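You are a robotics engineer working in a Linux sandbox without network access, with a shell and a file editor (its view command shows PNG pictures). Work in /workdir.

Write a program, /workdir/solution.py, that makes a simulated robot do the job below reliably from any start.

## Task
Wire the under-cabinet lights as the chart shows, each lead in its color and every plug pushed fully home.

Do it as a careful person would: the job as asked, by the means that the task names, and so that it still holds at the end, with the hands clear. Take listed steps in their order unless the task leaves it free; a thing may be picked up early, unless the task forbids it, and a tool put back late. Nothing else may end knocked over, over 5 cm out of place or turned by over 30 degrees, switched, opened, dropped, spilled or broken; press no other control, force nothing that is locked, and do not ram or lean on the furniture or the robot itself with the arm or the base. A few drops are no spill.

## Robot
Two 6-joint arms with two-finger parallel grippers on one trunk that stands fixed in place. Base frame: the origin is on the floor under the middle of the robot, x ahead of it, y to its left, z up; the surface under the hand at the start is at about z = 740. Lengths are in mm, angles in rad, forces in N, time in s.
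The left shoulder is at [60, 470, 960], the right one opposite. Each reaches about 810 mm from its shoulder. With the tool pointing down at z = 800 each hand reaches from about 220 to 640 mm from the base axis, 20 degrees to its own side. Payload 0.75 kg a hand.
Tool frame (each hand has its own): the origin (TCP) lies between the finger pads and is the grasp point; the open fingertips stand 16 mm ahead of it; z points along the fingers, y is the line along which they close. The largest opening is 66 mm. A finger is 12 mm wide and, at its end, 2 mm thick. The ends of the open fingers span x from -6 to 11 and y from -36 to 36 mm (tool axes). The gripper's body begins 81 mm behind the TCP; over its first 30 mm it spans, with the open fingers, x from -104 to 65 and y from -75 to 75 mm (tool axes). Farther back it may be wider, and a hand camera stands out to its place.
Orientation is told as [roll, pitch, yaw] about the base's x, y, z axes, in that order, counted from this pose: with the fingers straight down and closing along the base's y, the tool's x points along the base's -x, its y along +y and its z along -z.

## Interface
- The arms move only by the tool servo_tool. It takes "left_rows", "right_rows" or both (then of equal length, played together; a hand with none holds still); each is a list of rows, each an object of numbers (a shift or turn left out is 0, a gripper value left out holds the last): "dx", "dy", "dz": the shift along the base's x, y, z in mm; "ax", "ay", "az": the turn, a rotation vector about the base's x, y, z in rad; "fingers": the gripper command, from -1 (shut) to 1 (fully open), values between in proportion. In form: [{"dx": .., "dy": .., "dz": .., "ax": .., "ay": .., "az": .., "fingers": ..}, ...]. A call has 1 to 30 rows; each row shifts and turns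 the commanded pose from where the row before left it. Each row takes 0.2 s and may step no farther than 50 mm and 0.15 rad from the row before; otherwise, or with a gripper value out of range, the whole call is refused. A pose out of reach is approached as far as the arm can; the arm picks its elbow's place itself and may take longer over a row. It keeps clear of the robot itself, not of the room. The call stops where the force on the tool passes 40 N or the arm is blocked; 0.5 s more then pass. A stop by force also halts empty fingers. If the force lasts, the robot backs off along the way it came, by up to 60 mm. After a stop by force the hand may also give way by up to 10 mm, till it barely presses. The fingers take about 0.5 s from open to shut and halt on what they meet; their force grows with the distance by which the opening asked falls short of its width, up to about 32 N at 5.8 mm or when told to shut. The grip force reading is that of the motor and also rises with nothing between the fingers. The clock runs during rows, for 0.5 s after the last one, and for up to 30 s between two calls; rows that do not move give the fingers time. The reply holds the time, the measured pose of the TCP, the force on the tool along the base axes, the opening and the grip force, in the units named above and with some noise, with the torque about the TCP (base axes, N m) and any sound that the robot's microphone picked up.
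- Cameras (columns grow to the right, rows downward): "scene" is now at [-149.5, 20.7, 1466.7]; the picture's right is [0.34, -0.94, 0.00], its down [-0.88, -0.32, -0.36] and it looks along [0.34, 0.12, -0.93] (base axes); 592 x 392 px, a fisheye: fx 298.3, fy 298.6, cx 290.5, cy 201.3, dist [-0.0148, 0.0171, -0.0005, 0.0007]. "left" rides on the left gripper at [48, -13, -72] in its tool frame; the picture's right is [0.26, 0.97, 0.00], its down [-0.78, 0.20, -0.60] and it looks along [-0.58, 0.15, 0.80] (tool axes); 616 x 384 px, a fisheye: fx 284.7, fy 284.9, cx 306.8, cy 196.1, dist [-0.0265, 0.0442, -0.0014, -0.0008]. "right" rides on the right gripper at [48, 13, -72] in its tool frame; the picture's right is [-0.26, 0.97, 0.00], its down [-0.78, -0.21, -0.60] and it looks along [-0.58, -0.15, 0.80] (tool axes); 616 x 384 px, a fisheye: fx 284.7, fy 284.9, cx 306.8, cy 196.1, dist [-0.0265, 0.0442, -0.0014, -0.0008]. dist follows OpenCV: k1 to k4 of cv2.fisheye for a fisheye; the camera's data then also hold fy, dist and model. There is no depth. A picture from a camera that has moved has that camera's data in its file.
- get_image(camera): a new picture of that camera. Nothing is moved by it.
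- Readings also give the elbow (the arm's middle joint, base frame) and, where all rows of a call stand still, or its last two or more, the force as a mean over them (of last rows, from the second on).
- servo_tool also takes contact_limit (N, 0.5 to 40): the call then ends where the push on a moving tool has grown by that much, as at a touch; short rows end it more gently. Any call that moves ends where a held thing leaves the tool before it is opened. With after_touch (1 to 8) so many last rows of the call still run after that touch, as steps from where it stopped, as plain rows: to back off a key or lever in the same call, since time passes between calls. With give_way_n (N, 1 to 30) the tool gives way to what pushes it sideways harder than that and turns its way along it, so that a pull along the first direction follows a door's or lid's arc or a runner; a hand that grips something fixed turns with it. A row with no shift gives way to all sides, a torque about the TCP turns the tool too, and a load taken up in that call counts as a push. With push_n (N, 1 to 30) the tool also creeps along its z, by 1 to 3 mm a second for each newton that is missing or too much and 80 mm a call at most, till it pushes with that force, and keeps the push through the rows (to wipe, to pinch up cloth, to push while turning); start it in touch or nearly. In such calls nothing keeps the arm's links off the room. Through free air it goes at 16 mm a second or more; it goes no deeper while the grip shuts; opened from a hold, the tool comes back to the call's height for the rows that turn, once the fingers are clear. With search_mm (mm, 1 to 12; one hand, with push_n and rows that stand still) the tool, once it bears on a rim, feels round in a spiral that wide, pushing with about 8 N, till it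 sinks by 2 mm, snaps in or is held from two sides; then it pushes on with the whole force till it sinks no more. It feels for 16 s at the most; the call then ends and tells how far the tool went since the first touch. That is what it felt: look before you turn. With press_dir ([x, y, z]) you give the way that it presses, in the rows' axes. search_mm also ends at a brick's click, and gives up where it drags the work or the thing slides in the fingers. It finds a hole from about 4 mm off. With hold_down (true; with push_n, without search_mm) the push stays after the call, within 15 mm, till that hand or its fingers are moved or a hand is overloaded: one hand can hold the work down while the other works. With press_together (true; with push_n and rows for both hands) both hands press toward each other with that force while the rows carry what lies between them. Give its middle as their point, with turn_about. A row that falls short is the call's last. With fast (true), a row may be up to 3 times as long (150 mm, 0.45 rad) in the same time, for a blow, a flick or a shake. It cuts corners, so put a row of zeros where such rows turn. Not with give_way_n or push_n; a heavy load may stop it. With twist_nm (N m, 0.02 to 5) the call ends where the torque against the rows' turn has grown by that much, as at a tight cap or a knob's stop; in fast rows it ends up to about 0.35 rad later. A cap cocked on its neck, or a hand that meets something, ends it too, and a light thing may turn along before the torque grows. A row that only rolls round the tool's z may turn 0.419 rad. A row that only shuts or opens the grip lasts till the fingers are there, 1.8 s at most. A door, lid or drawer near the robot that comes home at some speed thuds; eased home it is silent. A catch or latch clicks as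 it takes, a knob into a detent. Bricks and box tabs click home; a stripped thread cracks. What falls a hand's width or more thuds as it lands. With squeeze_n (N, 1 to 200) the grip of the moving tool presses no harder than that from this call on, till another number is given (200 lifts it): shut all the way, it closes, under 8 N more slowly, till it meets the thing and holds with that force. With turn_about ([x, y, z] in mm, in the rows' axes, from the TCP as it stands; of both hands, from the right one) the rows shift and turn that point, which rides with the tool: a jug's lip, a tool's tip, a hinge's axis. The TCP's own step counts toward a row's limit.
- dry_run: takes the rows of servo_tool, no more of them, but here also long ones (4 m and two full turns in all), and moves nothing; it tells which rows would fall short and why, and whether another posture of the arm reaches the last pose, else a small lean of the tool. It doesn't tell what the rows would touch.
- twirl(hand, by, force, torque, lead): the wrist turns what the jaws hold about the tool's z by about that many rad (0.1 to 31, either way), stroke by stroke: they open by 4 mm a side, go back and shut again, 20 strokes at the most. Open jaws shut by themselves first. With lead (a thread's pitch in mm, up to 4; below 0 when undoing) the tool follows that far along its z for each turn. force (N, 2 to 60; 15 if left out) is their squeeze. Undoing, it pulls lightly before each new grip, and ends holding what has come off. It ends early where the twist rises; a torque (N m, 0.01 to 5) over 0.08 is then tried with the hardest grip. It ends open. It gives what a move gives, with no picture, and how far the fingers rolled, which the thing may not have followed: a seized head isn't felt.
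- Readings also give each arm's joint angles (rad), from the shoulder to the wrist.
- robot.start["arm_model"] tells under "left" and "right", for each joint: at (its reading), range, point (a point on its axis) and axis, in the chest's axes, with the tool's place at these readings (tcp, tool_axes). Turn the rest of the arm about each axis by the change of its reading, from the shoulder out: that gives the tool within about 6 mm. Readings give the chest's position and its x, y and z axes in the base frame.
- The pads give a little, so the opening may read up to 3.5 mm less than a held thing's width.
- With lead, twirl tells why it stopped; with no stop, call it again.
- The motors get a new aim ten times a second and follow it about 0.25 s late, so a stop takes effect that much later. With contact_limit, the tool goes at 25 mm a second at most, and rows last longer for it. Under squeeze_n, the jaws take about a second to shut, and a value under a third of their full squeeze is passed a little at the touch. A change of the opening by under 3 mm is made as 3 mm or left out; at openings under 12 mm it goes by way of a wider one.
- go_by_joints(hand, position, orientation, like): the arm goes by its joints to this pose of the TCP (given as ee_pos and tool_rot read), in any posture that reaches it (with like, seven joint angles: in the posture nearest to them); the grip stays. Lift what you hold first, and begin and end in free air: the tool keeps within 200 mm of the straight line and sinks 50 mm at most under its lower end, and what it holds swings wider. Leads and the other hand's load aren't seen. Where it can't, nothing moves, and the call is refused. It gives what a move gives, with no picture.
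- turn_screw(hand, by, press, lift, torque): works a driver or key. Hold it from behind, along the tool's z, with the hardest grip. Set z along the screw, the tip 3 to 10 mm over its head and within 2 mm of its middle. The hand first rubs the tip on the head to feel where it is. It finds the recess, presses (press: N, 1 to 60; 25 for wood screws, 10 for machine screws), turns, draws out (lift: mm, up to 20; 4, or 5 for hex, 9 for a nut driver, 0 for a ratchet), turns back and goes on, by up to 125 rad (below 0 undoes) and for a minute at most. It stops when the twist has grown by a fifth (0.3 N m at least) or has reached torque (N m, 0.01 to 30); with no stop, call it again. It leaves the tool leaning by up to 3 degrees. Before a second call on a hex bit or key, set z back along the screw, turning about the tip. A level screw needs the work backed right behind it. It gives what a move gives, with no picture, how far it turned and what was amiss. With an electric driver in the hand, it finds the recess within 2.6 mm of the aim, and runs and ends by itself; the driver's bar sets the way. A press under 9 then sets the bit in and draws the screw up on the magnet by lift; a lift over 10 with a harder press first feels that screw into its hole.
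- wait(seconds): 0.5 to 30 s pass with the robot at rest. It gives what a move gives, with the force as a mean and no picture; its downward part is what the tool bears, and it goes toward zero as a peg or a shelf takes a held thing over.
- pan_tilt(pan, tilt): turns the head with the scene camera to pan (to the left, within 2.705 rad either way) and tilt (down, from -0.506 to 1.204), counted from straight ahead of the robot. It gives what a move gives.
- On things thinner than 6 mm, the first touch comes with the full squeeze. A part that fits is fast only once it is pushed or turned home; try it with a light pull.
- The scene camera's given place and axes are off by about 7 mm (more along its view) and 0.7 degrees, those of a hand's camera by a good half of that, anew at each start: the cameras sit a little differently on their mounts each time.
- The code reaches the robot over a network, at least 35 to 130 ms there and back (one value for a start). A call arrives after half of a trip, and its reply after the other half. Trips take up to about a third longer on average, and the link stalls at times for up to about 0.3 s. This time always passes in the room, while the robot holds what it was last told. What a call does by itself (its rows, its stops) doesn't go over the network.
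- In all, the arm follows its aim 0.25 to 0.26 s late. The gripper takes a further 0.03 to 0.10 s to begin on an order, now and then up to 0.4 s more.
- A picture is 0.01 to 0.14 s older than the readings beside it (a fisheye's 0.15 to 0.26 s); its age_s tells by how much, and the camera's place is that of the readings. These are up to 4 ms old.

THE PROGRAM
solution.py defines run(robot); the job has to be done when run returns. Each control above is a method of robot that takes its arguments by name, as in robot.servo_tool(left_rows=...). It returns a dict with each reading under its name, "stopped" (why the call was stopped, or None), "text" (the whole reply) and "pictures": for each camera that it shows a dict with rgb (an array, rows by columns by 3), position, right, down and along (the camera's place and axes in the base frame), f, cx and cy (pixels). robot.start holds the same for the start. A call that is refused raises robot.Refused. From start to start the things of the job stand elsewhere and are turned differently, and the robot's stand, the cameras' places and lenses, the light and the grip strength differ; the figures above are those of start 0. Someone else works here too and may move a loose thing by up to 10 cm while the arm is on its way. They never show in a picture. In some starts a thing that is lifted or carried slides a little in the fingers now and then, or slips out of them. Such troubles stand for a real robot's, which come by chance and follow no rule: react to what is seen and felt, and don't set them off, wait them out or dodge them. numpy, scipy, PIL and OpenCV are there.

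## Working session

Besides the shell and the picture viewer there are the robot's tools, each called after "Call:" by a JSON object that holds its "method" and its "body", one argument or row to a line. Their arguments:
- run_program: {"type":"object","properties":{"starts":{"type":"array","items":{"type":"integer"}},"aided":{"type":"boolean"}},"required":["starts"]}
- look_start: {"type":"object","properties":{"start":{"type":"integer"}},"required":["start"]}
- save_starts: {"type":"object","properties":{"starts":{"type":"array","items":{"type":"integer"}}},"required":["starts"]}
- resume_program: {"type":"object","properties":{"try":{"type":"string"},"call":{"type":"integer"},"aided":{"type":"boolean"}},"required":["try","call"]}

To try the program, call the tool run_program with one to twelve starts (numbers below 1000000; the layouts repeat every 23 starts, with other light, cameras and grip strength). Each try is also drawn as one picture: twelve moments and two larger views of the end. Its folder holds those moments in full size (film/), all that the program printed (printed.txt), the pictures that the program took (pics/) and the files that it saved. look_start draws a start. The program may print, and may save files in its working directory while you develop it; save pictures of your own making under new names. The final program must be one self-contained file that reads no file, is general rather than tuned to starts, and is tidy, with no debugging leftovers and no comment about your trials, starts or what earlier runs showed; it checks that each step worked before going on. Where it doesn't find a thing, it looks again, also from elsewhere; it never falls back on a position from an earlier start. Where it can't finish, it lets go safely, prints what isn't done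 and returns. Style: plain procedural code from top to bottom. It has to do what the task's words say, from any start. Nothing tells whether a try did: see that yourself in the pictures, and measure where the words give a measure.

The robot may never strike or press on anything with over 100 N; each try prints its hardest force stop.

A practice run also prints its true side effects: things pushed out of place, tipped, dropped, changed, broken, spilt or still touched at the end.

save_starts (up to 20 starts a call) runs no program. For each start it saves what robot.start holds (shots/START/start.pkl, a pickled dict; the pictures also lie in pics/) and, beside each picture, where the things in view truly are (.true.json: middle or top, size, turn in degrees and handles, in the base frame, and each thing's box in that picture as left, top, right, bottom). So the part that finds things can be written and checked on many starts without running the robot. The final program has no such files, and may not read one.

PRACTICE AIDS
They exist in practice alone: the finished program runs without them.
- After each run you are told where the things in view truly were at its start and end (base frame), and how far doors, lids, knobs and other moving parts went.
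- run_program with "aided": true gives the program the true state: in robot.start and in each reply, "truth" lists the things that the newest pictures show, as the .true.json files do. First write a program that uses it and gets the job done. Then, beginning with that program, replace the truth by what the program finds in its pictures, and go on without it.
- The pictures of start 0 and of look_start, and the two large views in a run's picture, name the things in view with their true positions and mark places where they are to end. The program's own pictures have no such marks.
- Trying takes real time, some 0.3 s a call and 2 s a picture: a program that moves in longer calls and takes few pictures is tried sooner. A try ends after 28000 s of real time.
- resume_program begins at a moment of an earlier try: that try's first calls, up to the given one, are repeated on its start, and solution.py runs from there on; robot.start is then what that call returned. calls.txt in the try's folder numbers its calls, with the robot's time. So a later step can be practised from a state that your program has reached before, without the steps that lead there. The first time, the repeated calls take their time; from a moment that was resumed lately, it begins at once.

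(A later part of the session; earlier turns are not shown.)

```bash
cd /workdir && ./build.sh && wc -l src/*.py dbg.py solution.py && cat build.sh && cat src/00_head.py src/10_geom.py src/20_edges.py src/25_fingers.py
```

```text
1304 solution.py
    51 src/00_head.py
    76 src/10_geom.py
   177 src/20_edges.py
    52 src/25_fingers.py
    26 src/30_rail.py
   184 src/40_arm.py
    97 src/50_plug.py
   128 src/55_cable.py
   107 src/60_plan.py
   270 src/70_act.py
    93 src/80_main.py
    43 dbg.py
  1304 solution.py
  2608 total
#!/bin/bash
# dev build with tracing; "./build.sh final" strips trace lines
cd /workdir
if [ "$1" = final ]; then cat src/*.py | grep -v '^ *trace(' > solution.py; else cat src/*.py dbg.py > solution.py; fi
python3 -c "import solution" && wc -l solution.py
"""Wire the under-cabinet lights: find each lead, take its plugs one by one and push them into their sockets."""
import itertools

import cv2
import numpy as np

TABLE_Z = 740.0
SOCKET_Z = 772.0
UP = np.array([0.0, 0.0, 1.0])
TOOL_DOWN = np.diag([-1.0, 1.0, -1.0])
SIDE = {"left": 1, "right": -1}
OTHER = {"left": "right", "right": "left"}

# The rail's frame has its origin in the splitter's socket 1, x into the sockets, y to the left, z up.
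# Each device: its right and left end, its colour, and its sockets as label: y.
DEVICES = {
    "driver": (318, 428, (35, 35, 35), {"OUT": 353}),
    "dimmer": (201, 285, (105, 105, 105), {"IN": 263, "OUT": 223}),
    "light 1": (99, 167, (165, 160, 150), {"1": 133}),
    "splitter": (-89, 65, (22, 55, 90), {"IN": 44, "1": 0, "2": -34, "3": -68}),
    "light 2": (-196, -128, (165, 160, 150), {"2": -162}),
    "light 3": (-302, -234, (165, 160, 150), {"3": -268}),
}
DEVICE_BOTTOM, DEVICE_TOP, DEVICE_DEPTH = -19.0, 25.5, 63.0
BENCH, BENCH_NEAR, BENCH_RIGHT, BENCH_LEFT = TABLE_Z - SOCKET_Z, -275.0, -330.0, 450.0
BODY, PIN_TIP = 14.0, 23.0  # from the middle of a plug's body to its ends and to its pin's tip
CHART = [
    ("black", ("driver", "OUT"), ("dimmer", "IN")),
    ("black", ("dimmer", "OUT"), ("splitter", "IN")),
    ("white", ("light 1", "1"), ("splitter", "1")),
    ("white", ("splitter", "2"), ("light 2", "2")),
    ("white", ("splitter", "3"), ("light 3", "3")),
]
# Outlines of the labels over the sockets, clockwise, in mm to the right of and above the socket.
LABELS = {
    "IN": [[(-8.8, 8.9), (-8.8, 21.9), (-6.2, 21.9), (-6.2, 8.9)],
           [(-3.2, 8.9), (-3.2, 21.9), (0, 21.9), (5.8, 12.2), (5.8, 21.9), (8.2, 21.9), (8.2, 8.9), (4.9, 8.9),
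            (-0.8, 18.7), (-0.8, 8.9)]],
    "OUT": [[(-13.3, 15.6), (-12.3, 19), (-8.9, 20.4), (-5.4, 19), (-4.4, 15.6), (-5.5, 12.3), (-8.9, 11), (-12.3, 12.3)],
            [(-11.4, 15.6), (-10.8, 13.3), (-8.9, 12.5), (-6.9, 13.3), (-6.3, 15.6), (-6.9, 18), (-8.9, 18.9), (-10.8, 18)],
            [(-2.9, 20.2), (-1.1, 20.2), (-1.1, 13.8), (0.9, 12.5), (2.9, 13.8), (2.9, 20.2), (4.9, 20.2), (4.9, 13.8),
             (3.7, 11.7), (1, 10.9), (-1.8, 11.7), (-2.9, 13.8)],
            [(6, 20.2), (13.4, 20.2), (13.4, 18.7), (10.6, 18.7), (10.6, 11.1), (8.8, 11.1), (8.8, 18.7), (6, 18.7)]],
    "1": [[(-4.3, 8.9), (-4.3, 10.8), (-1, 10.8), (-1, 19.7), (-4.2, 17.9), (-4.2, 19.9), (-0.9, 21.9), (1.6, 21.9),
           (1.6, 10.8), (4.6, 10.8), (4.6, 8.9)]],
    "2": [[(-4.9, 8.9), (-4.9, 10.8), (-3.4, 13.1), (0.9, 16.9), (1.6, 18.6), (-0.2, 20.1), (-2.1, 18.2), (-4.7, 18.4),
           (-3.2, 21.3), (-0.2, 22.1), (3, 21.2), (4.2, 18.4), (3.2, 15.7), (-1.9, 11), (4.4, 11), (4.4, 8.9)]],
    "3": [[(-4.9, 12.4), (-2.3, 12.6), (-0.2, 10.8), (1.9, 12.6), (0.8, 14.3), (-1.5, 14.5), (-1.5, 16.6), (0.6, 16.9),
           (1.6, 18.4), (-0.2, 20.1), (-2.1, 18.4), (-4.7, 18.6), (-3.2, 21.3), (-0.2, 22.1), (3, 21.3), (4.2, 18.7),
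           (2.1, 15.6), (4.6, 12.5), (3.3, 9.6), (-0.2, 8.6), (-3.5, 9.6)]],
}


# ---------------------------------------------------------------- geometry

def unit(v):
    v = np.asarray(v, float)
    return v / (np.linalg.norm(v, axis=-1, keepdims=True) + 1e-12)


def turn(vector):
    return cv2.Rodrigues(np.array(vector, float))[0]


def turn_of(matrix):
    """The rotation vector of a rotation by less than half a turn."""
    axis = np.array([matrix[2, 1] - matrix[1, 2], matrix[0, 2] - matrix[2, 0], matrix[1, 0] - matrix[0, 1]]) / 2
    return unit(axis) * np.arctan2(np.linalg.norm(axis), (np.trace(matrix) - 1) / 2)


def frame(position=(0, 0, 0), rotation=np.eye(3)):
    pose = np.eye(4)
    pose[:3, :3], pose[:3, 3] = rotation, position
    return pose


def offset(six):
    return frame(six[:3], turn(six[3:]))


def posed(position, yaw=0.0, roll=0.0, pitch=0.0):
    """A frame turned by yaw, then rolled about its x, then with its x raised by pitch."""
    return frame(position, turn([0, 0, yaw]) @ turn([roll, 0, 0]) @ turn([0, -pitch, 0]))


def inverse(pose):
    return frame(-pose[:3, 3] @ pose[:3, :3], pose[:3, :3].T)


def apply(pose, points):
    return np.asarray(points, float) @ pose[:3, :3].T + pose[:3, 3]


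def difference(goal, pose):
    return np.r_[goal[:3, 3] - pose[:3, 3], turn_of(goal[:3, :3] @ pose[:3, :3].T)]


def shifted(pose, shift):
    return frame(pose[:3, 3] + shift, pose[:3, :3])


def wrapped(angle):
    return (angle + np.pi) % (2 * np.pi) - np.pi


def squared(matrix):
    u, _, v = np.linalg.svd(matrix)
    return u @ v


def camera_frame(picture):
    return frame(picture["position"], squared(np.array([picture["right"], picture["down"], picture["along"]]).T))


def project(picture, points):
    """Pixels of points given in the camera's frame."""
    radius = np.hypot(points[..., 0], points[..., 1]) + 1e-9
    angle = np.arctan2(radius, points[..., 2])
    k, a2 = picture["dist"], np.minimum(angle, 1.5) ** 2
    scale = angle * (1 + a2 * (k[0] + a2 * (k[1] + a2 * (k[2] + a2 * k[3])))) / radius
    return np.stack([picture["cx"] + picture["f"] * scale * points[..., 0],
                     picture["cy"] + picture["fy"] * scale * points[..., 1]], -1)


def sample(image, pixels):
    """The image's values at an array of pixels of shape (rows, columns, 2); zero outside."""
    return cv2.remap(image, pixels.astype(np.float32), None, cv2.INTER_LINEAR)


# ---------------------------------------------------------------- edge models and their fit to a picture
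# An edge model has one row a point: place (3), tangent (3), outward direction (3), radius, the least cosine between
# the outward direction and the silhouette's, the colour step on going outward (3), and a weight.

def edge(start, end, outward, step, spacing, radius=0.0, cosine=-1.0, weight=1.0):
    start, end = np.array(start, float), np.array(end, float)
    count = max(1, round(np.linalg.norm(end - start) / spacing))
    points = start + (end - start) * ((np.arange(count) + 0.5) / count)[:, None]
    rest = np.r_[unit(end - start), unit(outward), radius, cosine, unit(step), weight]
    return np.c_[points, np.tile(rest, (count, 1))]


def box_edges(low, high, radius, spacing, style):
    """The twelve edges of a rounded box; style(outward) gives an edge's colour step and weight."""
    low, high, edges = np.array(low) + radius, np.array(high) - radius, []
    for outward in itertools.product((-1, 0, 1), repeat=3):
        if np.abs(outward).sum() == 2:
            step, weight = style(outward)
            if weight:
                sign = np.array(outward)
                edges.append(edge(np.where(sign > 0, high, low), np.where(sign < 0, low, high), sign, step, spacing,
                                  radius, 0.7, weight))
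    return edges


def printed_edges(outline, y, step, weight):
    points = [np.array([0, y - right, up]) for right, up in outline]
    return [edge(a, b, np.cross(b - a, [1, 0, 0]), step, 2.2, weight=weight)
            for a, b in zip(points, points[1:] + points[:1])]


def rail_model(labels):
    wood, bench, edges = np.array([125, 92, 58]), np.array([85, 98, 70]), []
    for right, left, colour, sockets in DEVICES.values():
        def style(outward):
            if outward[2] == 1:
                return bench - colour, 0.1 * (not labels)
            return wood - colour, 0.25 * (outward[0] == -1 or outward[2] == -1)
        edges += box_edges([0, right, DEVICE_BOTTOM], [DEVICE_DEPTH, left, DEVICE_TOP], 2.0, 4.0, style)
        for label, y in sockets.items():
            if labels:
                ink = np.ones(3) * (1 if colour[0] > 80 else -1)
                for outline in LABELS[label]:
                    edges += printed_edges(outline, y, ink, 1.0)
                hole = [(3.2 * np.sin(a), 3.2 * np.cos(a)) for a in np.arange(14) * np.pi / 7]
                edges += printed_edges(hole, y, np.ones(3), 2.0)
    edges.append(edge([-1, -316, -32], [-1, 442, -32], [0, 0, -1], [-1, 0, 0.1], 7.0, weight=0.15))
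    return np.vstack(edges)


def seen_edges(picture, model, pose, mask):
    """The model's edge points in view: rows, places in the camera's frame, pixels and outward normals in the picture."""
    rotation = pose[:3, :3].T
    points, tangent, outward = apply(pose, model[:, :3]), model[:, 3:6] @ rotation, model[:, 6:9] @ rotation
    side = unit(np.cross(tangent, points))
    cosine = (side * outward).sum(1)
    side *= np.sign(cosine)[:, None]
    points = points + side * model[:, 9:10]
    pixels = project(picture, points)
    along = unit(project(picture, points + 0.1 * tangent) - pixels)
    normal = np.c_[along[:, 1], -along[:, 0]]
    normal *= np.sign(((project(picture, points + 0.1 * side) - pixels) * normal).sum(1))[:, None]
    keep = (np.abs(cosine) > model[:, 10]) & (points[:, 2] > 0) & (sample(mask, pixels[None])[0] > 0.99)
    return model[keep], points[keep], pixels[keep], normal[keep]


def edge_offsets(picture, rows, pixels, normal, reach):
    """How far along its normal each edge lies from where it is expected, and how clear it is (0 to 1)."""
    steps = np.arange(-reach - 1.0, reach + 1.01, 0.5)
    line = pixels[:, None] + steps[None, :, None] * normal[:, None]
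    sideways = np.c_[normal[:, 1], -normal[:, 0]][:, None]
    profiles = np.array([sample(picture["smooth"], line + k * sideways) for k in (-1, 0, 1)])
    slopes = profiles[:, :, 2:] - profiles[:, :, :-2]
    slope = np.einsum("nsc,nc->ns", slopes.mean(0), rows[:, 11:14])
    skew = np.abs(np.einsum("nsc,nc->ns", (profiles[2] - profiles[0])[:, 1:-1], rows[:, 11:14])) / 2
    steps = steps[2:-2]
    middle, before, after = slope[:, 1:-1], slope[:, :-2], slope[:, 2:]
    peak = (middle >= before) & (middle > after) & (middle > 1.5 * skew[:, 1:-1])
    merit = peak * np.sqrt(middle.clip(0)) * np.exp(-0.7 * (steps / reach) ** 2)
    index = np.arange(len(rows)), merit.argmax(1)
    fine = (before - after)[index] / np.minimum(2 * (before + after - 2 * middle)[index], -1e-6)
    clear = peak[index] * np.clip(middle[index] / picture["faint"] - 0.5, 0, 1)
    return steps[index[1]] + 0.5 * fine.clip(-0.5, 0.5), clear


def pose_slopes(place, state):
    """The pose that place gives for the state, and its change with each entry of the state."""
    pose = place(state)
    return pose, np.array([difference(place(state + step), pose) for step in np.eye(len(state)) * 1e-5]).T / 1e-5


def fit(picture, model, place, prior, spread, mask, state=None, reaches=(5, 4, 3, 2, 2, 1.5)):
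    """Adjusts a state until the model, at place(state) in the camera's frame, lies on the picture's edges.

    Returns the state, its covariance, the weight of the edges found and their share of those in view."""
    state = np.array(prior if state is None else state, float)
    knowledge, covariance, found, share = np.linalg.inv(spread), spread, 0.0, 0.0
    for reach in reaches:
        pose, slopes = pose_slopes(place, state)
        rows, points, pixels, normal = seen_edges(picture, model, pose, mask)
        if len(rows) < 6:
            return state, spread, 0.0, 0.0
        miss, clear = edge_offsets(picture, rows, pixels, normal, reach)
        push = np.stack([((project(picture, points + step) - pixels) * normal).sum(1) for step in np.eye(3) * 0.01], 1) * 100
        jacobian = np.c_[push, np.cross(points - pose[:3, 3], push)] @ slopes
        change = np.zeros(len(state))
        for tolerance in (reach, reach / 2, reach / 3, reach / 3):
            rest = miss - jacobian @ change
            weight = clear * rows[:, 14] / (1 + (rest / tolerance) ** 2) ** 2
            weight = weight / (0.3 + 0.008 * weight.sum())
            covariance = np.linalg.inv(knowledge + jacobian.T @ (weight[:, None] * jacobian))
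            change = covariance @ (jacobian.T @ (weight * miss) + knowledge @ (prior - state))
        state = state + change
        found = (clear * rows[:, 14] * (np.abs(miss - jacobian @ change) < 1.0)).sum()
        share = found / rows[:, 14].sum()
    return state, covariance, found, share


def likely_states(picture, model, place, prior, spread, mask, reach, count):
    """Slides the model over the picture, a little turned and scaled as the spread allows; the best few states."""
    pose, slopes = pose_slopes(place, prior)
    rows, points, pixels, normal = seen_edges(picture, model, pose, mask)
    if len(rows) < 6:
        return []
    pick = slice(None, None, 1 + len(rows) // 220)
    rows, points, pixels, normal = rows[pick], points[pick], pixels[pick], normal[pick]
    push = np.stack([project(picture, points + step) - pixels for step in np.eye(3) * 0.01], 2) * 100
    flow = np.concatenate([push, np.cross((points - pose[:3, 3])[:, None], push)], 2) @ slopes
    root = np.linalg.cholesky(spread)
    mean_flow = flow.mean(0) @ root
    slide = root @ np.linalg.pinv(mean_flow)
    still = root @ (np.eye(len(prior)) - np.linalg.pinv(mean_flow) @ mean_flow)
    _, sizes, modes = np.linalg.svd(flow.reshape(-1, len(prior)) @ still / np.sqrt(len(rows)), full_matrices=False)
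    levels = [np.linspace(-2, 2, 2 * n + 1) if n else [0] for n in np.minimum(sizes[:2] / 1.3, (9, 2)[:len(sizes)]).astype(int)]
    margin, options = reach + 2, []
    blurred = cv2.GaussianBlur(picture["smooth"], (0, 0), 1.0)
    gradient = np.dstack([cv2.Sobel(blurred, -1, 1, 0), cv2.Sobel(blurred, -1, 0, 1)]) * mask[..., None] / (8 * picture["faint"])
    gradient = np.pad(gradient, ((margin, margin), (margin, margin), (0, 0)))
    filters = (normal[:, :, None] * rows[:, None, 11:14]).reshape(-1, 6).astype(np.float32)
    grid = np.stack(np.meshgrid(*[np.arange(-reach, reach + 1)] * 2), -1)
    penalty = np.einsum("yxi,ij,yxj->yx", grid, np.linalg.inv(mean_flow @ mean_flow.T + np.eye(2)), grid)
    for level in itertools.product(*levels):
        state = prior + still @ (np.array(level) @ modes[:2])
        corners = np.round(pixels + flow @ (state - prior)).astype(int).clip(0, np.array(mask.shape[::-1]) - 1) + 2
        score = np.zeros(penalty.shape, np.float32)
        for (u, v), weights, weight in zip(corners, filters, np.sqrt(rows[:, 14])):
            score += np.float32(weight) * (gradient[v:v + 2 * reach + 1, u:u + 2 * reach + 1] @ weights).clip(-0.5, 1)
        score -= (0.3 * (penalty + np.sum(np.square(level)))).astype(np.float32)
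        peaks = np.argwhere(score == cv2.dilate(score, np.ones((9, 9))))
        options += [(score[v, u], state + slide @ grid[v, u]) for v, u in peaks]
    best = []
    for _, state in sorted(options, key=lambda option: -option[0])[:300]:
        if len(best) < count and all(np.linalg.norm(flow @ (state - other), axis=1).mean() > 4 for other in best):
            best.append(state)
    return best


def search(picture, model, place, prior, spread, mask, reach, count=2):
    """As fit, for a model that may lie up to reach pixels from where the prior puts it."""
    starts = [prior] + likely_states(picture, model, place, prior, spread, mask, reach, count)
    return max((fit(picture, model, place, prior, spread, mask, state) for state in starts), key=lambda result: result[2])


def prepared(picture):
    picture = dict(picture, smooth=cv2.GaussianBlur(picture["rgb"].astype(np.float32), (0, 0), 0.6))
    picture["faint"] = max(3.0, 0.04 * float(np.percentile(picture["smooth"], 75)))
    rows, columns = np.indices(picture["rgb"].shape[:2])
    inside = np.hypot(columns - picture["cx"], rows - picture["cy"]) < 300
    inside[:4] = inside[-4:] = inside[:, :4] = inside[:, -4:] = False
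    picture["inside"] = inside.astype(np.float32)
    return picture


RAIL_OUTLINE = rail_model(labels=False)
RAIL = rail_model(labels=True)


# ---------------------------------------------------------------- the fingers in the hand's camera
# Points of a finger are given as x, distance outward from its pad, and z, in the tool's frame.

FINGER_EDGES = [((8.14, 0, 16), (-1.53, 0, 16), (0, -1, 1), 1.0),
                ((-1.53, 0, 16), (-22.76, 5.66, -45), (-1, -1, 0), 3.0),
                ((8.14, 2.71, 16), (17.82, 21, -30), (1, 1, 0), 3.0)]
FINGER_PARTS = [
    [(8.2, 0, 16), (-1.5, 0, 16), (8.2, 2.8, 16), (-27, 6.9, -57), (-23, 7.5, -63), (19, 8, -60), (19.8, 6, -39), (19.8, 24.5, -38)],
    [(17 + 10.5 * np.cos(a), u, -50 + 10.5 * np.sin(a)) for a in np.arange(12) * np.pi / 6 for u in (7, 27)],
    [(x, u, z) for x in (-19, 19.5) for u in (8, 27) for z in (-57, -84)],
]


def on_finger(point, side, width):
    return np.array([point[0], side * (width / 2 + point[1]), point[2]])


def finger_model(width):
    return np.vstack([edge(on_finger(start, side, width), on_finger(end, side, width), on_finger(outward, side, 0), np.ones(3), spacing)
                      for side in (1, -1) for start, end, outward, spacing in FINGER_EDGES])


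def without(picture, mask, pose, solids, margin):
    """The mask less the convex solids, given by their corners in a frame that has this pose in the camera's."""
    hidden = np.zeros(mask.shape, np.uint8)
    for solid in solids:
        points = apply(pose, solid)
        points = points[points[:, 2] > 0.5]
        if len(points) > 2:
            outline = points[cv2.convexHull((points[:, :2] / points[:, 2:]).astype(np.float32), returnPoints=False)[:, 0]]
            outline = np.linspace(outline, np.roll(outline, -1, 0), 16, axis=1).reshape(-1, 3)
            cv2.fillPoly(hidden, [np.round(project(picture, outline)).astype(np.int32)], 1)
    return mask * (1 - cv2.dilate(hidden, cv2.getStructuringElement(cv2.MORPH_ELLIPSE, (2 * margin + 1,) * 2)))


def corners(*spans):
    return np.array(list(itertools.product(*spans)), float)


def gripper_solids(width):
    fingers = [[on_finger(point, side, width) for point in part] for part in FINGER_PARTS for side in (1, -1)]
    return fingers + [corners((-60, 12), (-75, 75), (-81, -90))]


def mount_from_fingers(picture, given, width):
    """The camera's frame in the tool's, from where the open fingers show; None if they are not made out."""
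    spread = np.diag([4, 4, 7, 0.007, 0.007, 0.007]) ** 2
    state, _, _, share = search(picture, finger_model(width), lambda state: inverse(given @ offset(state)), np.zeros(6), spread,
                                picture["inside"], 45, 4)
    return given @ offset(state) if share > 0.7 else None
```

```bash
cd /workdir && cat src/30_rail.py src/40_arm.py src/50_plug.py
```

```text
# ---------------------------------------------------------------- the rail with the devices

def plan_view(picture, camera, image, corner, shape, scale, height):
    """The image as seen from above on a level plane: row and column count steps of scale mm in x and y from the corner."""
    rows, columns = np.indices(shape)
    points = np.stack([corner[0] + rows * scale, corner[1] + columns * scale, np.full(shape, height)], -1)
    return sample(image, project(picture, apply(inverse(camera), points)))


def rail_in_scene(picture):
    """The rail's frame as the head's camera sees it, found by the blue splitter; None if it is not in view."""
    camera, corner, scale = camera_frame(picture), np.array([300.0, -500.0]), 3.0
    view = plan_view(picture, camera, picture["smooth"], corner, (180, 334), scale, SOCKET_Z + DEVICE_TOP)
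    blue = ((view[..., 2] - view[..., 0]) / (view.sum(2) + 30) > 0.05).astype(np.uint8)
    _, _, blobs, middles = cv2.connectedComponentsWithStats(cv2.morphologyEx(blue, cv2.MORPH_CLOSE, np.ones((7, 7))))
    best = (15.0, None)
    for blob, middle in zip(blobs[1:], middles[1:]):
        for yaw in (-0.12, 0.0, 0.12) * int(blob[4] * scale ** 2 > 3500):
            def place(state):
                return inverse(camera) @ posed([*state[:2], SOCKET_Z], state[2]) @ frame([-18, 12, 0])
            prior = np.r_[corner + middle[::-1] * scale, yaw]
            state, _, found, _ = search(picture, RAIL_OUTLINE, place, prior, np.diag([15, 15, 0.05]) ** 2, picture["inside"], 12)
            best = max(best, (found, camera @ place(state)), key=lambda option: option[0])
    return best[1]


# ---------------------------------------------------------------- the arms
# From here on poses are in the rail's frame. An arm's error holds six joint offsets and the offset of its base.

JOINTS = [0, 1, 3, 4, 5, 6]
FRICTION = np.array([0.0025, 0.017, 0.005, 0.002, 0.004, 0.004])
STIFFNESS = np.array([175, 200, 220, 55, 130, 20]) * 1000.0  # N mm a radian
ERROR_SPREAD = np.array([0.018, 0.012, 0.015, 0.06, 0.03, 0.045, 12, 12, 1.5, 0.002, 0.002, 0.012])


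def read_pose(reply, hand):
    roll, pitch, yaw = reply[hand + "_tool_rot"]
    return frame(reply[hand + "_ee_pos"], turn([0, 0, yaw]) @ turn([0, pitch, 0]) @ turn([roll, 0, 0]) @ TOOL_DOWN)


def new_arm(start, hand):
    model, chest = start["arm_model"][hand], frame(start["chest position"], np.transpose(start["chest axes"]))
    return {"at": np.array(model["at"])[JOINTS], "limits": np.array(model["range"])[JOINTS],
            "points": apply(chest, model["point"])[JOINTS], "axes": unit(np.array(model["axis"])[JOINTS] @ chest[:3, :3].T),
            "home": chest @ frame(model["tcp"], squared(np.transpose(model["tool_axes"]))),
            "given": inverse(read_pose(start, hand)) @ camera_frame(start["pictures"][hand]), "mount": None, "located": False,
            "aim": read_pose(start, hand), "friction": FRICTION.copy(), "way": np.zeros(6),
            "joints": np.array(model["at"])[JOINTS], "error": np.zeros(12), "spread": np.diag(ERROR_SPREAD ** 2)}


def forward(arm, joints):
    """The tool's pose in the robot's frame, and its change with each joint."""
    chain, points, axes = np.eye(4), [], []
    for point, axis, angle in zip(arm["points"], arm["axes"], joints - arm["at"]):
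        points.append(apply(chain, point))
        axes.append(chain[:3, :3] @ axis)
        rotation = turn(axis * angle)
        chain = chain @ frame(point - rotation @ point, rotation)
    pose = chain @ arm["home"]
    return pose, np.vstack([np.cross(axes, pose[:3, 3] - points).T, np.transpose(axes)])


def backward(arm, goal, joints):
    """The joints, near those given, that bring the tool closest to the goal, and by how many mm it falls short."""
    scale = np.array([1, 1, 1, 200, 200, 200])
    for _ in range(30):
        pose, jacobian = forward(arm, joints)
        miss, jacobian = difference(goal, pose) * scale, jacobian * scale[:, None]
        step = np.linalg.solve(jacobian.T @ jacobian + 4 * np.eye(6), jacobian.T @ miss)
        if np.abs(step).max() < 1e-5:
            break
        joints = np.clip(joints + step * min(1, 0.4 / np.abs(step).max()), *arm["limits"].T)
    return joints, np.linalg.norm(miss)


def true_tool(rig, hand, error=None):
    arm = rig[hand]
    error = arm["error"] if error is None else error
    return offset(error[6:]) @ rig["base"] @ forward(arm, arm["joints"] + error[:6])[0]


def joints_for(rig, hand, goal, near):
    arm = rig[hand]
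    joints, short = backward(arm, inverse(offset(arm["error"][6:]) @ rig["base"]) @ goal, near + arm["error"][:6])
    return joints - arm["error"][:6], short


def note_pose(arm, pose, near):
    """Takes up a new reading; the arm's error is less certain the farther it has moved."""
    joints = backward(arm, pose, near)[0]
    moved = joints - arm["joints"]
    way = np.where(np.abs(moved) > 0.0015, np.sign(moved), arm["way"])
    arm["spread"] = arm["spread"] + np.diag(np.r_[0.006 ** 2 * np.abs(moved).mean() + 0.002 ** 2 * (way != arm["way"]), np.zeros(6)])
    arm["joints"], arm["way"] = joints, way


def play(rig, hand, aims, fingers=None, **options):
    """Takes the commanded pose through the aims, given in the robot's frame. Returns why it stopped, if it did."""
    arm, rows = rig[hand], []
    for aim in aims:
        change = difference(aim, arm["aim"])
        count = int(max(np.linalg.norm(change[:3]) / 45, np.linalg.norm(change[3:]) / 0.14)) + 1
        row = dict(zip(("dx", "dy", "dz", "ax", "ay", "az"), map(float, change / count)))
        rows += [row if fingers is None else dict(row, fingers=fingers)] * count
        arm["aim"] = aim
    for first in range(0, len(rows), 30):
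        reply = rig["reply"] = rig["robot"].servo_tool(**{hand + "_rows": rows[first:first + 30]}, **options)
        note_pose(arm, read_pose(reply, hand), np.array(reply[hand + "_joint angles"])[JOINTS])
        rig["heard"] += str(reply.get("heard") or "")
        if reply["stopped"]:
            arm["aim"] = read_pose(reply, hand)
            break
    return reply["stopped"]


def between(start, goal, step):
    change = difference(goal, start)
    count = int(max(np.linalg.norm(change[:3]), 280 * np.linalg.norm(change[3:])) / step) + 1
    return [frame(start[:3, 3] + change[:3] * share, turn(change[3:] * share) @ start[:3, :3])
            for share in np.arange(1, count + 1) / count]


def move(rig, hand, *goals, step=28.0, learn=0.7, fingers=None, **options):
    """Goes through the goals on straight lines. Each joint is led by as much as its friction holds it back.

    What the joints miss the last goal by tells where the commanded pose really lies; in touch, learn has to be 0."""
    arm, aims = rig[hand], []
    joints, way = arm["joints"], arm["way"]
    for start, goal in zip((true_tool(rig, hand),) + goals, goals):
        for pose in between(start, goal, step):
            before, joints = joints, joints_for(rig, hand, pose, joints)[0]
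            moving = np.abs(joints - before) > 0.0005
            way = np.where(moving, np.sign(joints - before), way)
            lead = arm["friction"] * way * np.where(moving, 1, 0.5)
            aims.append(forward(arm, joints + lead)[0])
    stopped = play(rig, hand, aims, fingers, **options)
    miss, short = arm["joints"] - joints, difference(forward(arm, joints)[0], forward(arm, arm["joints"])[0])
    if not stopped and np.linalg.norm(short[:3]) + 200 * np.linalg.norm(short[3:]) > 55:
        arm["aim"], stopped = forward(arm, arm["joints"] + lead)[0], "fell short"
    if learn and not stopped:
        arm["aim"] = forward(arm, joints + lead + learn * miss)[0]
        arm["friction"] = np.clip(arm["friction"] - 0.12 * (miss * way * moving).clip(-0.004, 0.004), 0.5 * FRICTION, 1.6 * FRICTION)
    trace("move", hand, rig, goals[-1], miss, way * moving)
    return stopped


def press(rig, hand, goal, force, point):
    """Aims so far beyond the goal that the soft joints make the tool push with this force at this point of it."""
    arm = rig[hand]
    joints = joints_for(rig, hand, goal, arm["joints"])[0]
    pose, jacobian = forward(arm, joints)
    force = force @ rig["base"][:3, :3]
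    way = np.tanh(1000 * (joints - arm["joints"] + np.linalg.lstsq(jacobian, np.r_[unit(force), 0, 0, 0], rcond=1e-4)[0]))
    torques = jacobian.T @ np.r_[force, np.cross(pose[:3, :3] @ point, force)]
    return play(rig, hand, [forward(arm, joints + arm["friction"] * way + torques / STIFFNESS)[0]] * 2)


def ease_off(rig, hand):
    play(rig, hand, [forward(rig[hand], rig[hand]["joints"])[0]] * 2)


def off_by(rig, hand, goal):
    miss = difference(goal, true_tool(rig, hand))
    return np.linalg.norm(miss[:3]) + 20 * np.linalg.norm(miss[3:])


def settle(rig, hand, goal, tolerance, tries=4, **options):
    for _ in range(tries):
        if move(rig, hand, goal, **options) or off_by(rig, hand, goal) < tolerance:
            break
    return off_by(rig, hand, goal) < tolerance


def set_fingers(rig, hand, opening):
    play(rig, hand, [rig[hand]["aim"]] * 2, fingers=opening / 33 - 1)
    return rig["reply"][hand + "_width"]


def locate(rig, hand, picture, held=None):
    """Gives the picture its true camera. Where it shows enough of the rail, the arm's error is corrected by it."""
    arm, picture, width = rig[hand], prepared(picture), rig["reply"][hand + "_width"]
    note_pose(arm, camera_frame(picture) @ inverse(arm["given"]), arm["joints"])
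    if arm["mount"] is None:
        arm["mount"] = mount_from_fingers(picture, arm["given"], width)
    mount = arm["given"] if arm["mount"] is None else arm["mount"]

    def place(error):
        return inverse(true_tool(rig, hand, error) @ mount)
    mask = picture["free"] = without(picture, picture["inside"], inverse(mount), gripper_solids(width), 3)
    mask = without(picture, mask, place(arm["error"]), [apply(pose, PLUG_SOLID) for pose in rig["plugged"].values()], 2)
    if held is not None:
        mask = without(picture, mask, inverse(mount) @ held, [PLUG_SOLID], 3)
    searches = [(arm["spread"], 14, 2, 20, 0.5)] * arm["located"] + [(np.diag(1.5 * ERROR_SPREAD) ** 2, 70, 12, 90, 0.6)]
    for spread, reach, count, least, least_share in searches:
        error, spread, found, share = search(picture, RAIL, place, arm["error"], spread, mask, reach, count)
        picture["located"] = found > least and share > least_share
        trace("look", hand, rig, picture, found, share, error)
        if picture["located"]:
            arm["error"], arm["spread"], arm["located"] = error, spread, True
        if picture["located"] or found <= 120 * share:
            break
    picture["camera"] = true_tool(rig, hand) @ mount
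    return picture


def look(rig, hand, held=None):
    play(rig, hand, [rig[hand]["aim"]])
    return locate(rig, hand, rig["robot"].get_image(camera=hand)["pictures"][hand], held)


# ---------------------------------------------------------------- plugs
# A plug's frame has its origin in the middle of its body and x along its pin.

def plug_model(colour):
    step = np.ones(3) * (1 if colour == "black" else -1)
    edges = box_edges([-BODY, -7, -7], [BODY, 7, 7], 1.7, 2.0, lambda outward: (step, 1.0))
    for side in (1, -1):
        edges.append(edge([BODY + 4, 0, 0], [PIN_TIP - 2, 0, 0], [0, side, 0], -np.ones(3), 1.0, 2.0, 0.0, 0.6))
        edges += [edge([-BODY - back, 0, 0], [-BODY - back - 1, 0, 0], [0, side, 0], step, 1.0, 4.5 - 0.15 * back, 0.0, 0.7)
                  for back in (2, 4, 6, 8, 10)]
    edges.append(edge([PIN_TIP - 2, -0.5, 0], [PIN_TIP - 2, 0.5, 0], [1, 0, 0], -np.ones(3), 0.5, 2.0, 0.0, 0.6))
    return np.vstack(edges)


PLUGS = {colour: plug_model(colour) for colour in ("black", "white")}
PLUG_SOLID = np.vstack([corners((-BODY, BODY), (-7, 7), (-7, 7)), corners((-BODY - 14, PIN_TIP), (-3, 3), (-3, 3))])
PLAN_CORNER, PLAN_SHAPE = np.array([-420.0, -470.0]), (430, 1060)


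def plug_outline(colour, pose):
    """The edges that stand out against the background, of a plug with this pose in the camera's frame."""
    model = PLUGS[colour]
    rim = model[:, :3] + model[:, 6:9] * model[:, 9:10]
    x, y, z = (rim[:, None] + unit(rim - inverse(pose)[:3, 3])[:, None] * np.arange(-30, 30, 1.5)[:, None]).T
    body = (np.abs(x) < BODY - 0.6) & (np.maximum(np.abs(y), np.abs(z)) < 6.2)
    sleeve = (-BODY - 20 < x) & (x < -BODY) & (np.hypot(y, z) < 3.9 + 0.15 * (x + BODY))
    return model[~(body | sleeve).any(0)]


def lying(state):
    """The pose of a plug on the bench from its x, y and heading."""
    return posed([*state[:2], BENCH + 7], state[2])


def on_bench(place):
    return BENCH_NEAR + 5 < place[0] < -10 and BENCH_RIGHT < place[1] < BENCH_LEFT


def bench_view(picture):
    """Adds views from above, a pixel to the mm: what is seen, and how much lighter or darker it is than its surround."""
    def plan(image):
        return plan_view(picture, picture["camera"], image, PLAN_CORNER, PLAN_SHAPE, 1.0, BENCH + 2)
    rows, columns = np.indices(PLAN_SHAPE)
    eye = picture["camera"][:3, 3]
    steep = np.hypot(rows + PLAN_CORNER[0] - eye[0], columns + PLAN_CORNER[1] - eye[1]) < 1.7 * (eye[2] - BENCH)
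    seen = (plan(picture["free"]) > 0.99) & steep
    shade = np.log(plan(picture["smooth"]) @ np.float32([0, 0.5, 0.5]) + 8)
    picture["seen"] = cv2.erode(seen.astype(np.uint8), np.ones((3, 3))).astype(np.float32)
    usual = cv2.medianBlur((45 * np.where(seen, shade, np.median(shade[seen]))).astype(np.uint8), 61) / np.float32(45)
    for colour, sign in (("white", 1), ("black", -1)):
        level = sign * shade
        for kind, size, floor in (("thin", 11, -9), ("thick", 31, sign * usual)):
            ground = cv2.dilate(cv2.erode(np.where(seen, level, np.float32(9)), np.ones((size, size))), np.ones((size, size)))
            picture[colour, kind] = np.clip(level - np.maximum(ground, floor), 0, None) * picture["seen"]
    return picture


def plug_near(picture, colour, spot):
    """The pose in which a plug lying within a few mm of the spot best suits the picture's edges, and how well."""
    view, model = inverse(picture["camera"]), PLUGS[colour]
    shifts = corners(np.arange(-12, 13, 1.5), np.arange(-12, 13, 1.5), [0])
    flow = project(picture, apply(view, shifts + [*spot, BENCH + 7])) - project(picture, apply(view, [*spot, BENCH + 7]))
    grey, options = np.log(picture["smooth"].mean(2) + 8), []
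    for heading in np.arange(24) * np.pi / 12:
        rows, _, pixels, normal = seen_edges(picture, model, view @ lying([*spot, heading]), picture["free"])
        if len(rows) > 20:
            step = sample(grey, (pixels + 1.7 * normal) + flow[:, None]) - sample(grey, (pixels - 1.7 * normal) + flow[:, None])
            score = np.clip(step * np.sign(rows[:, 11]) / 0.35, -0.3, 1) @ rows[:, 14]
            options.append((score.max(), np.r_[spot + shifts[score.argmax(), :2], heading]))
    starts = [state for _, state in sorted(options, key=lambda option: -option[0])[:2]]
    starts += [state + [along * np.cos(state[2]), along * np.sin(state[2]), flip]
               for state in starts[:1] for along in (-5, 0, 5) for flip in (0, np.pi) if along or flip]
    fits = [fit(picture, plug_outline(colour, view @ lying(start)), lambda state: view @ lying(state), start,
                np.diag([4, 4, 0.2]) ** 2, picture["free"], reaches=(3, 2, 1.5)) for start in starts]
    return max(fits, key=lambda result: result[2], default=(None, None, 0.0, 0.0))


def loose_plugs(pictures, colour):
    """The plugs of a colour that lie on the bench, the clearest first."""
    sightings = []
    for picture in pictures:
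        blobs = cv2.morphologyEx((picture[colour, "thick"] > 0.3).astype(np.uint8), cv2.MORPH_CLOSE, np.ones((7, 7)))
        depth = cv2.GaussianBlur(cv2.distanceTransform(blobs, cv2.DIST_L2, 5), (0, 0), 2)
        eye = picture["camera"][:3, 3]
        for peak in np.argwhere((depth > 4.2) & (depth == cv2.dilate(depth, np.ones((13, 13))))):
            spot = eye[:2] + (PLAN_CORNER + peak - eye[:2]) * (1 - 5 / (eye[2] - BENCH))
            if on_bench(spot):
                state, _, found, share = plug_near(picture, colour, spot)
                if found > 22 and share > 0.45 and on_bench(state):
                    sightings.append((found * share, state))
    plugs = []
    for worth, state in sorted(sightings, key=lambda sighting: -sighting[0]):
        if all(np.linalg.norm(plug["state"][:2] - state[:2]) > 12 for plug in plugs):
            plugs.append({"state": state, "worth": worth})
    return plugs
```

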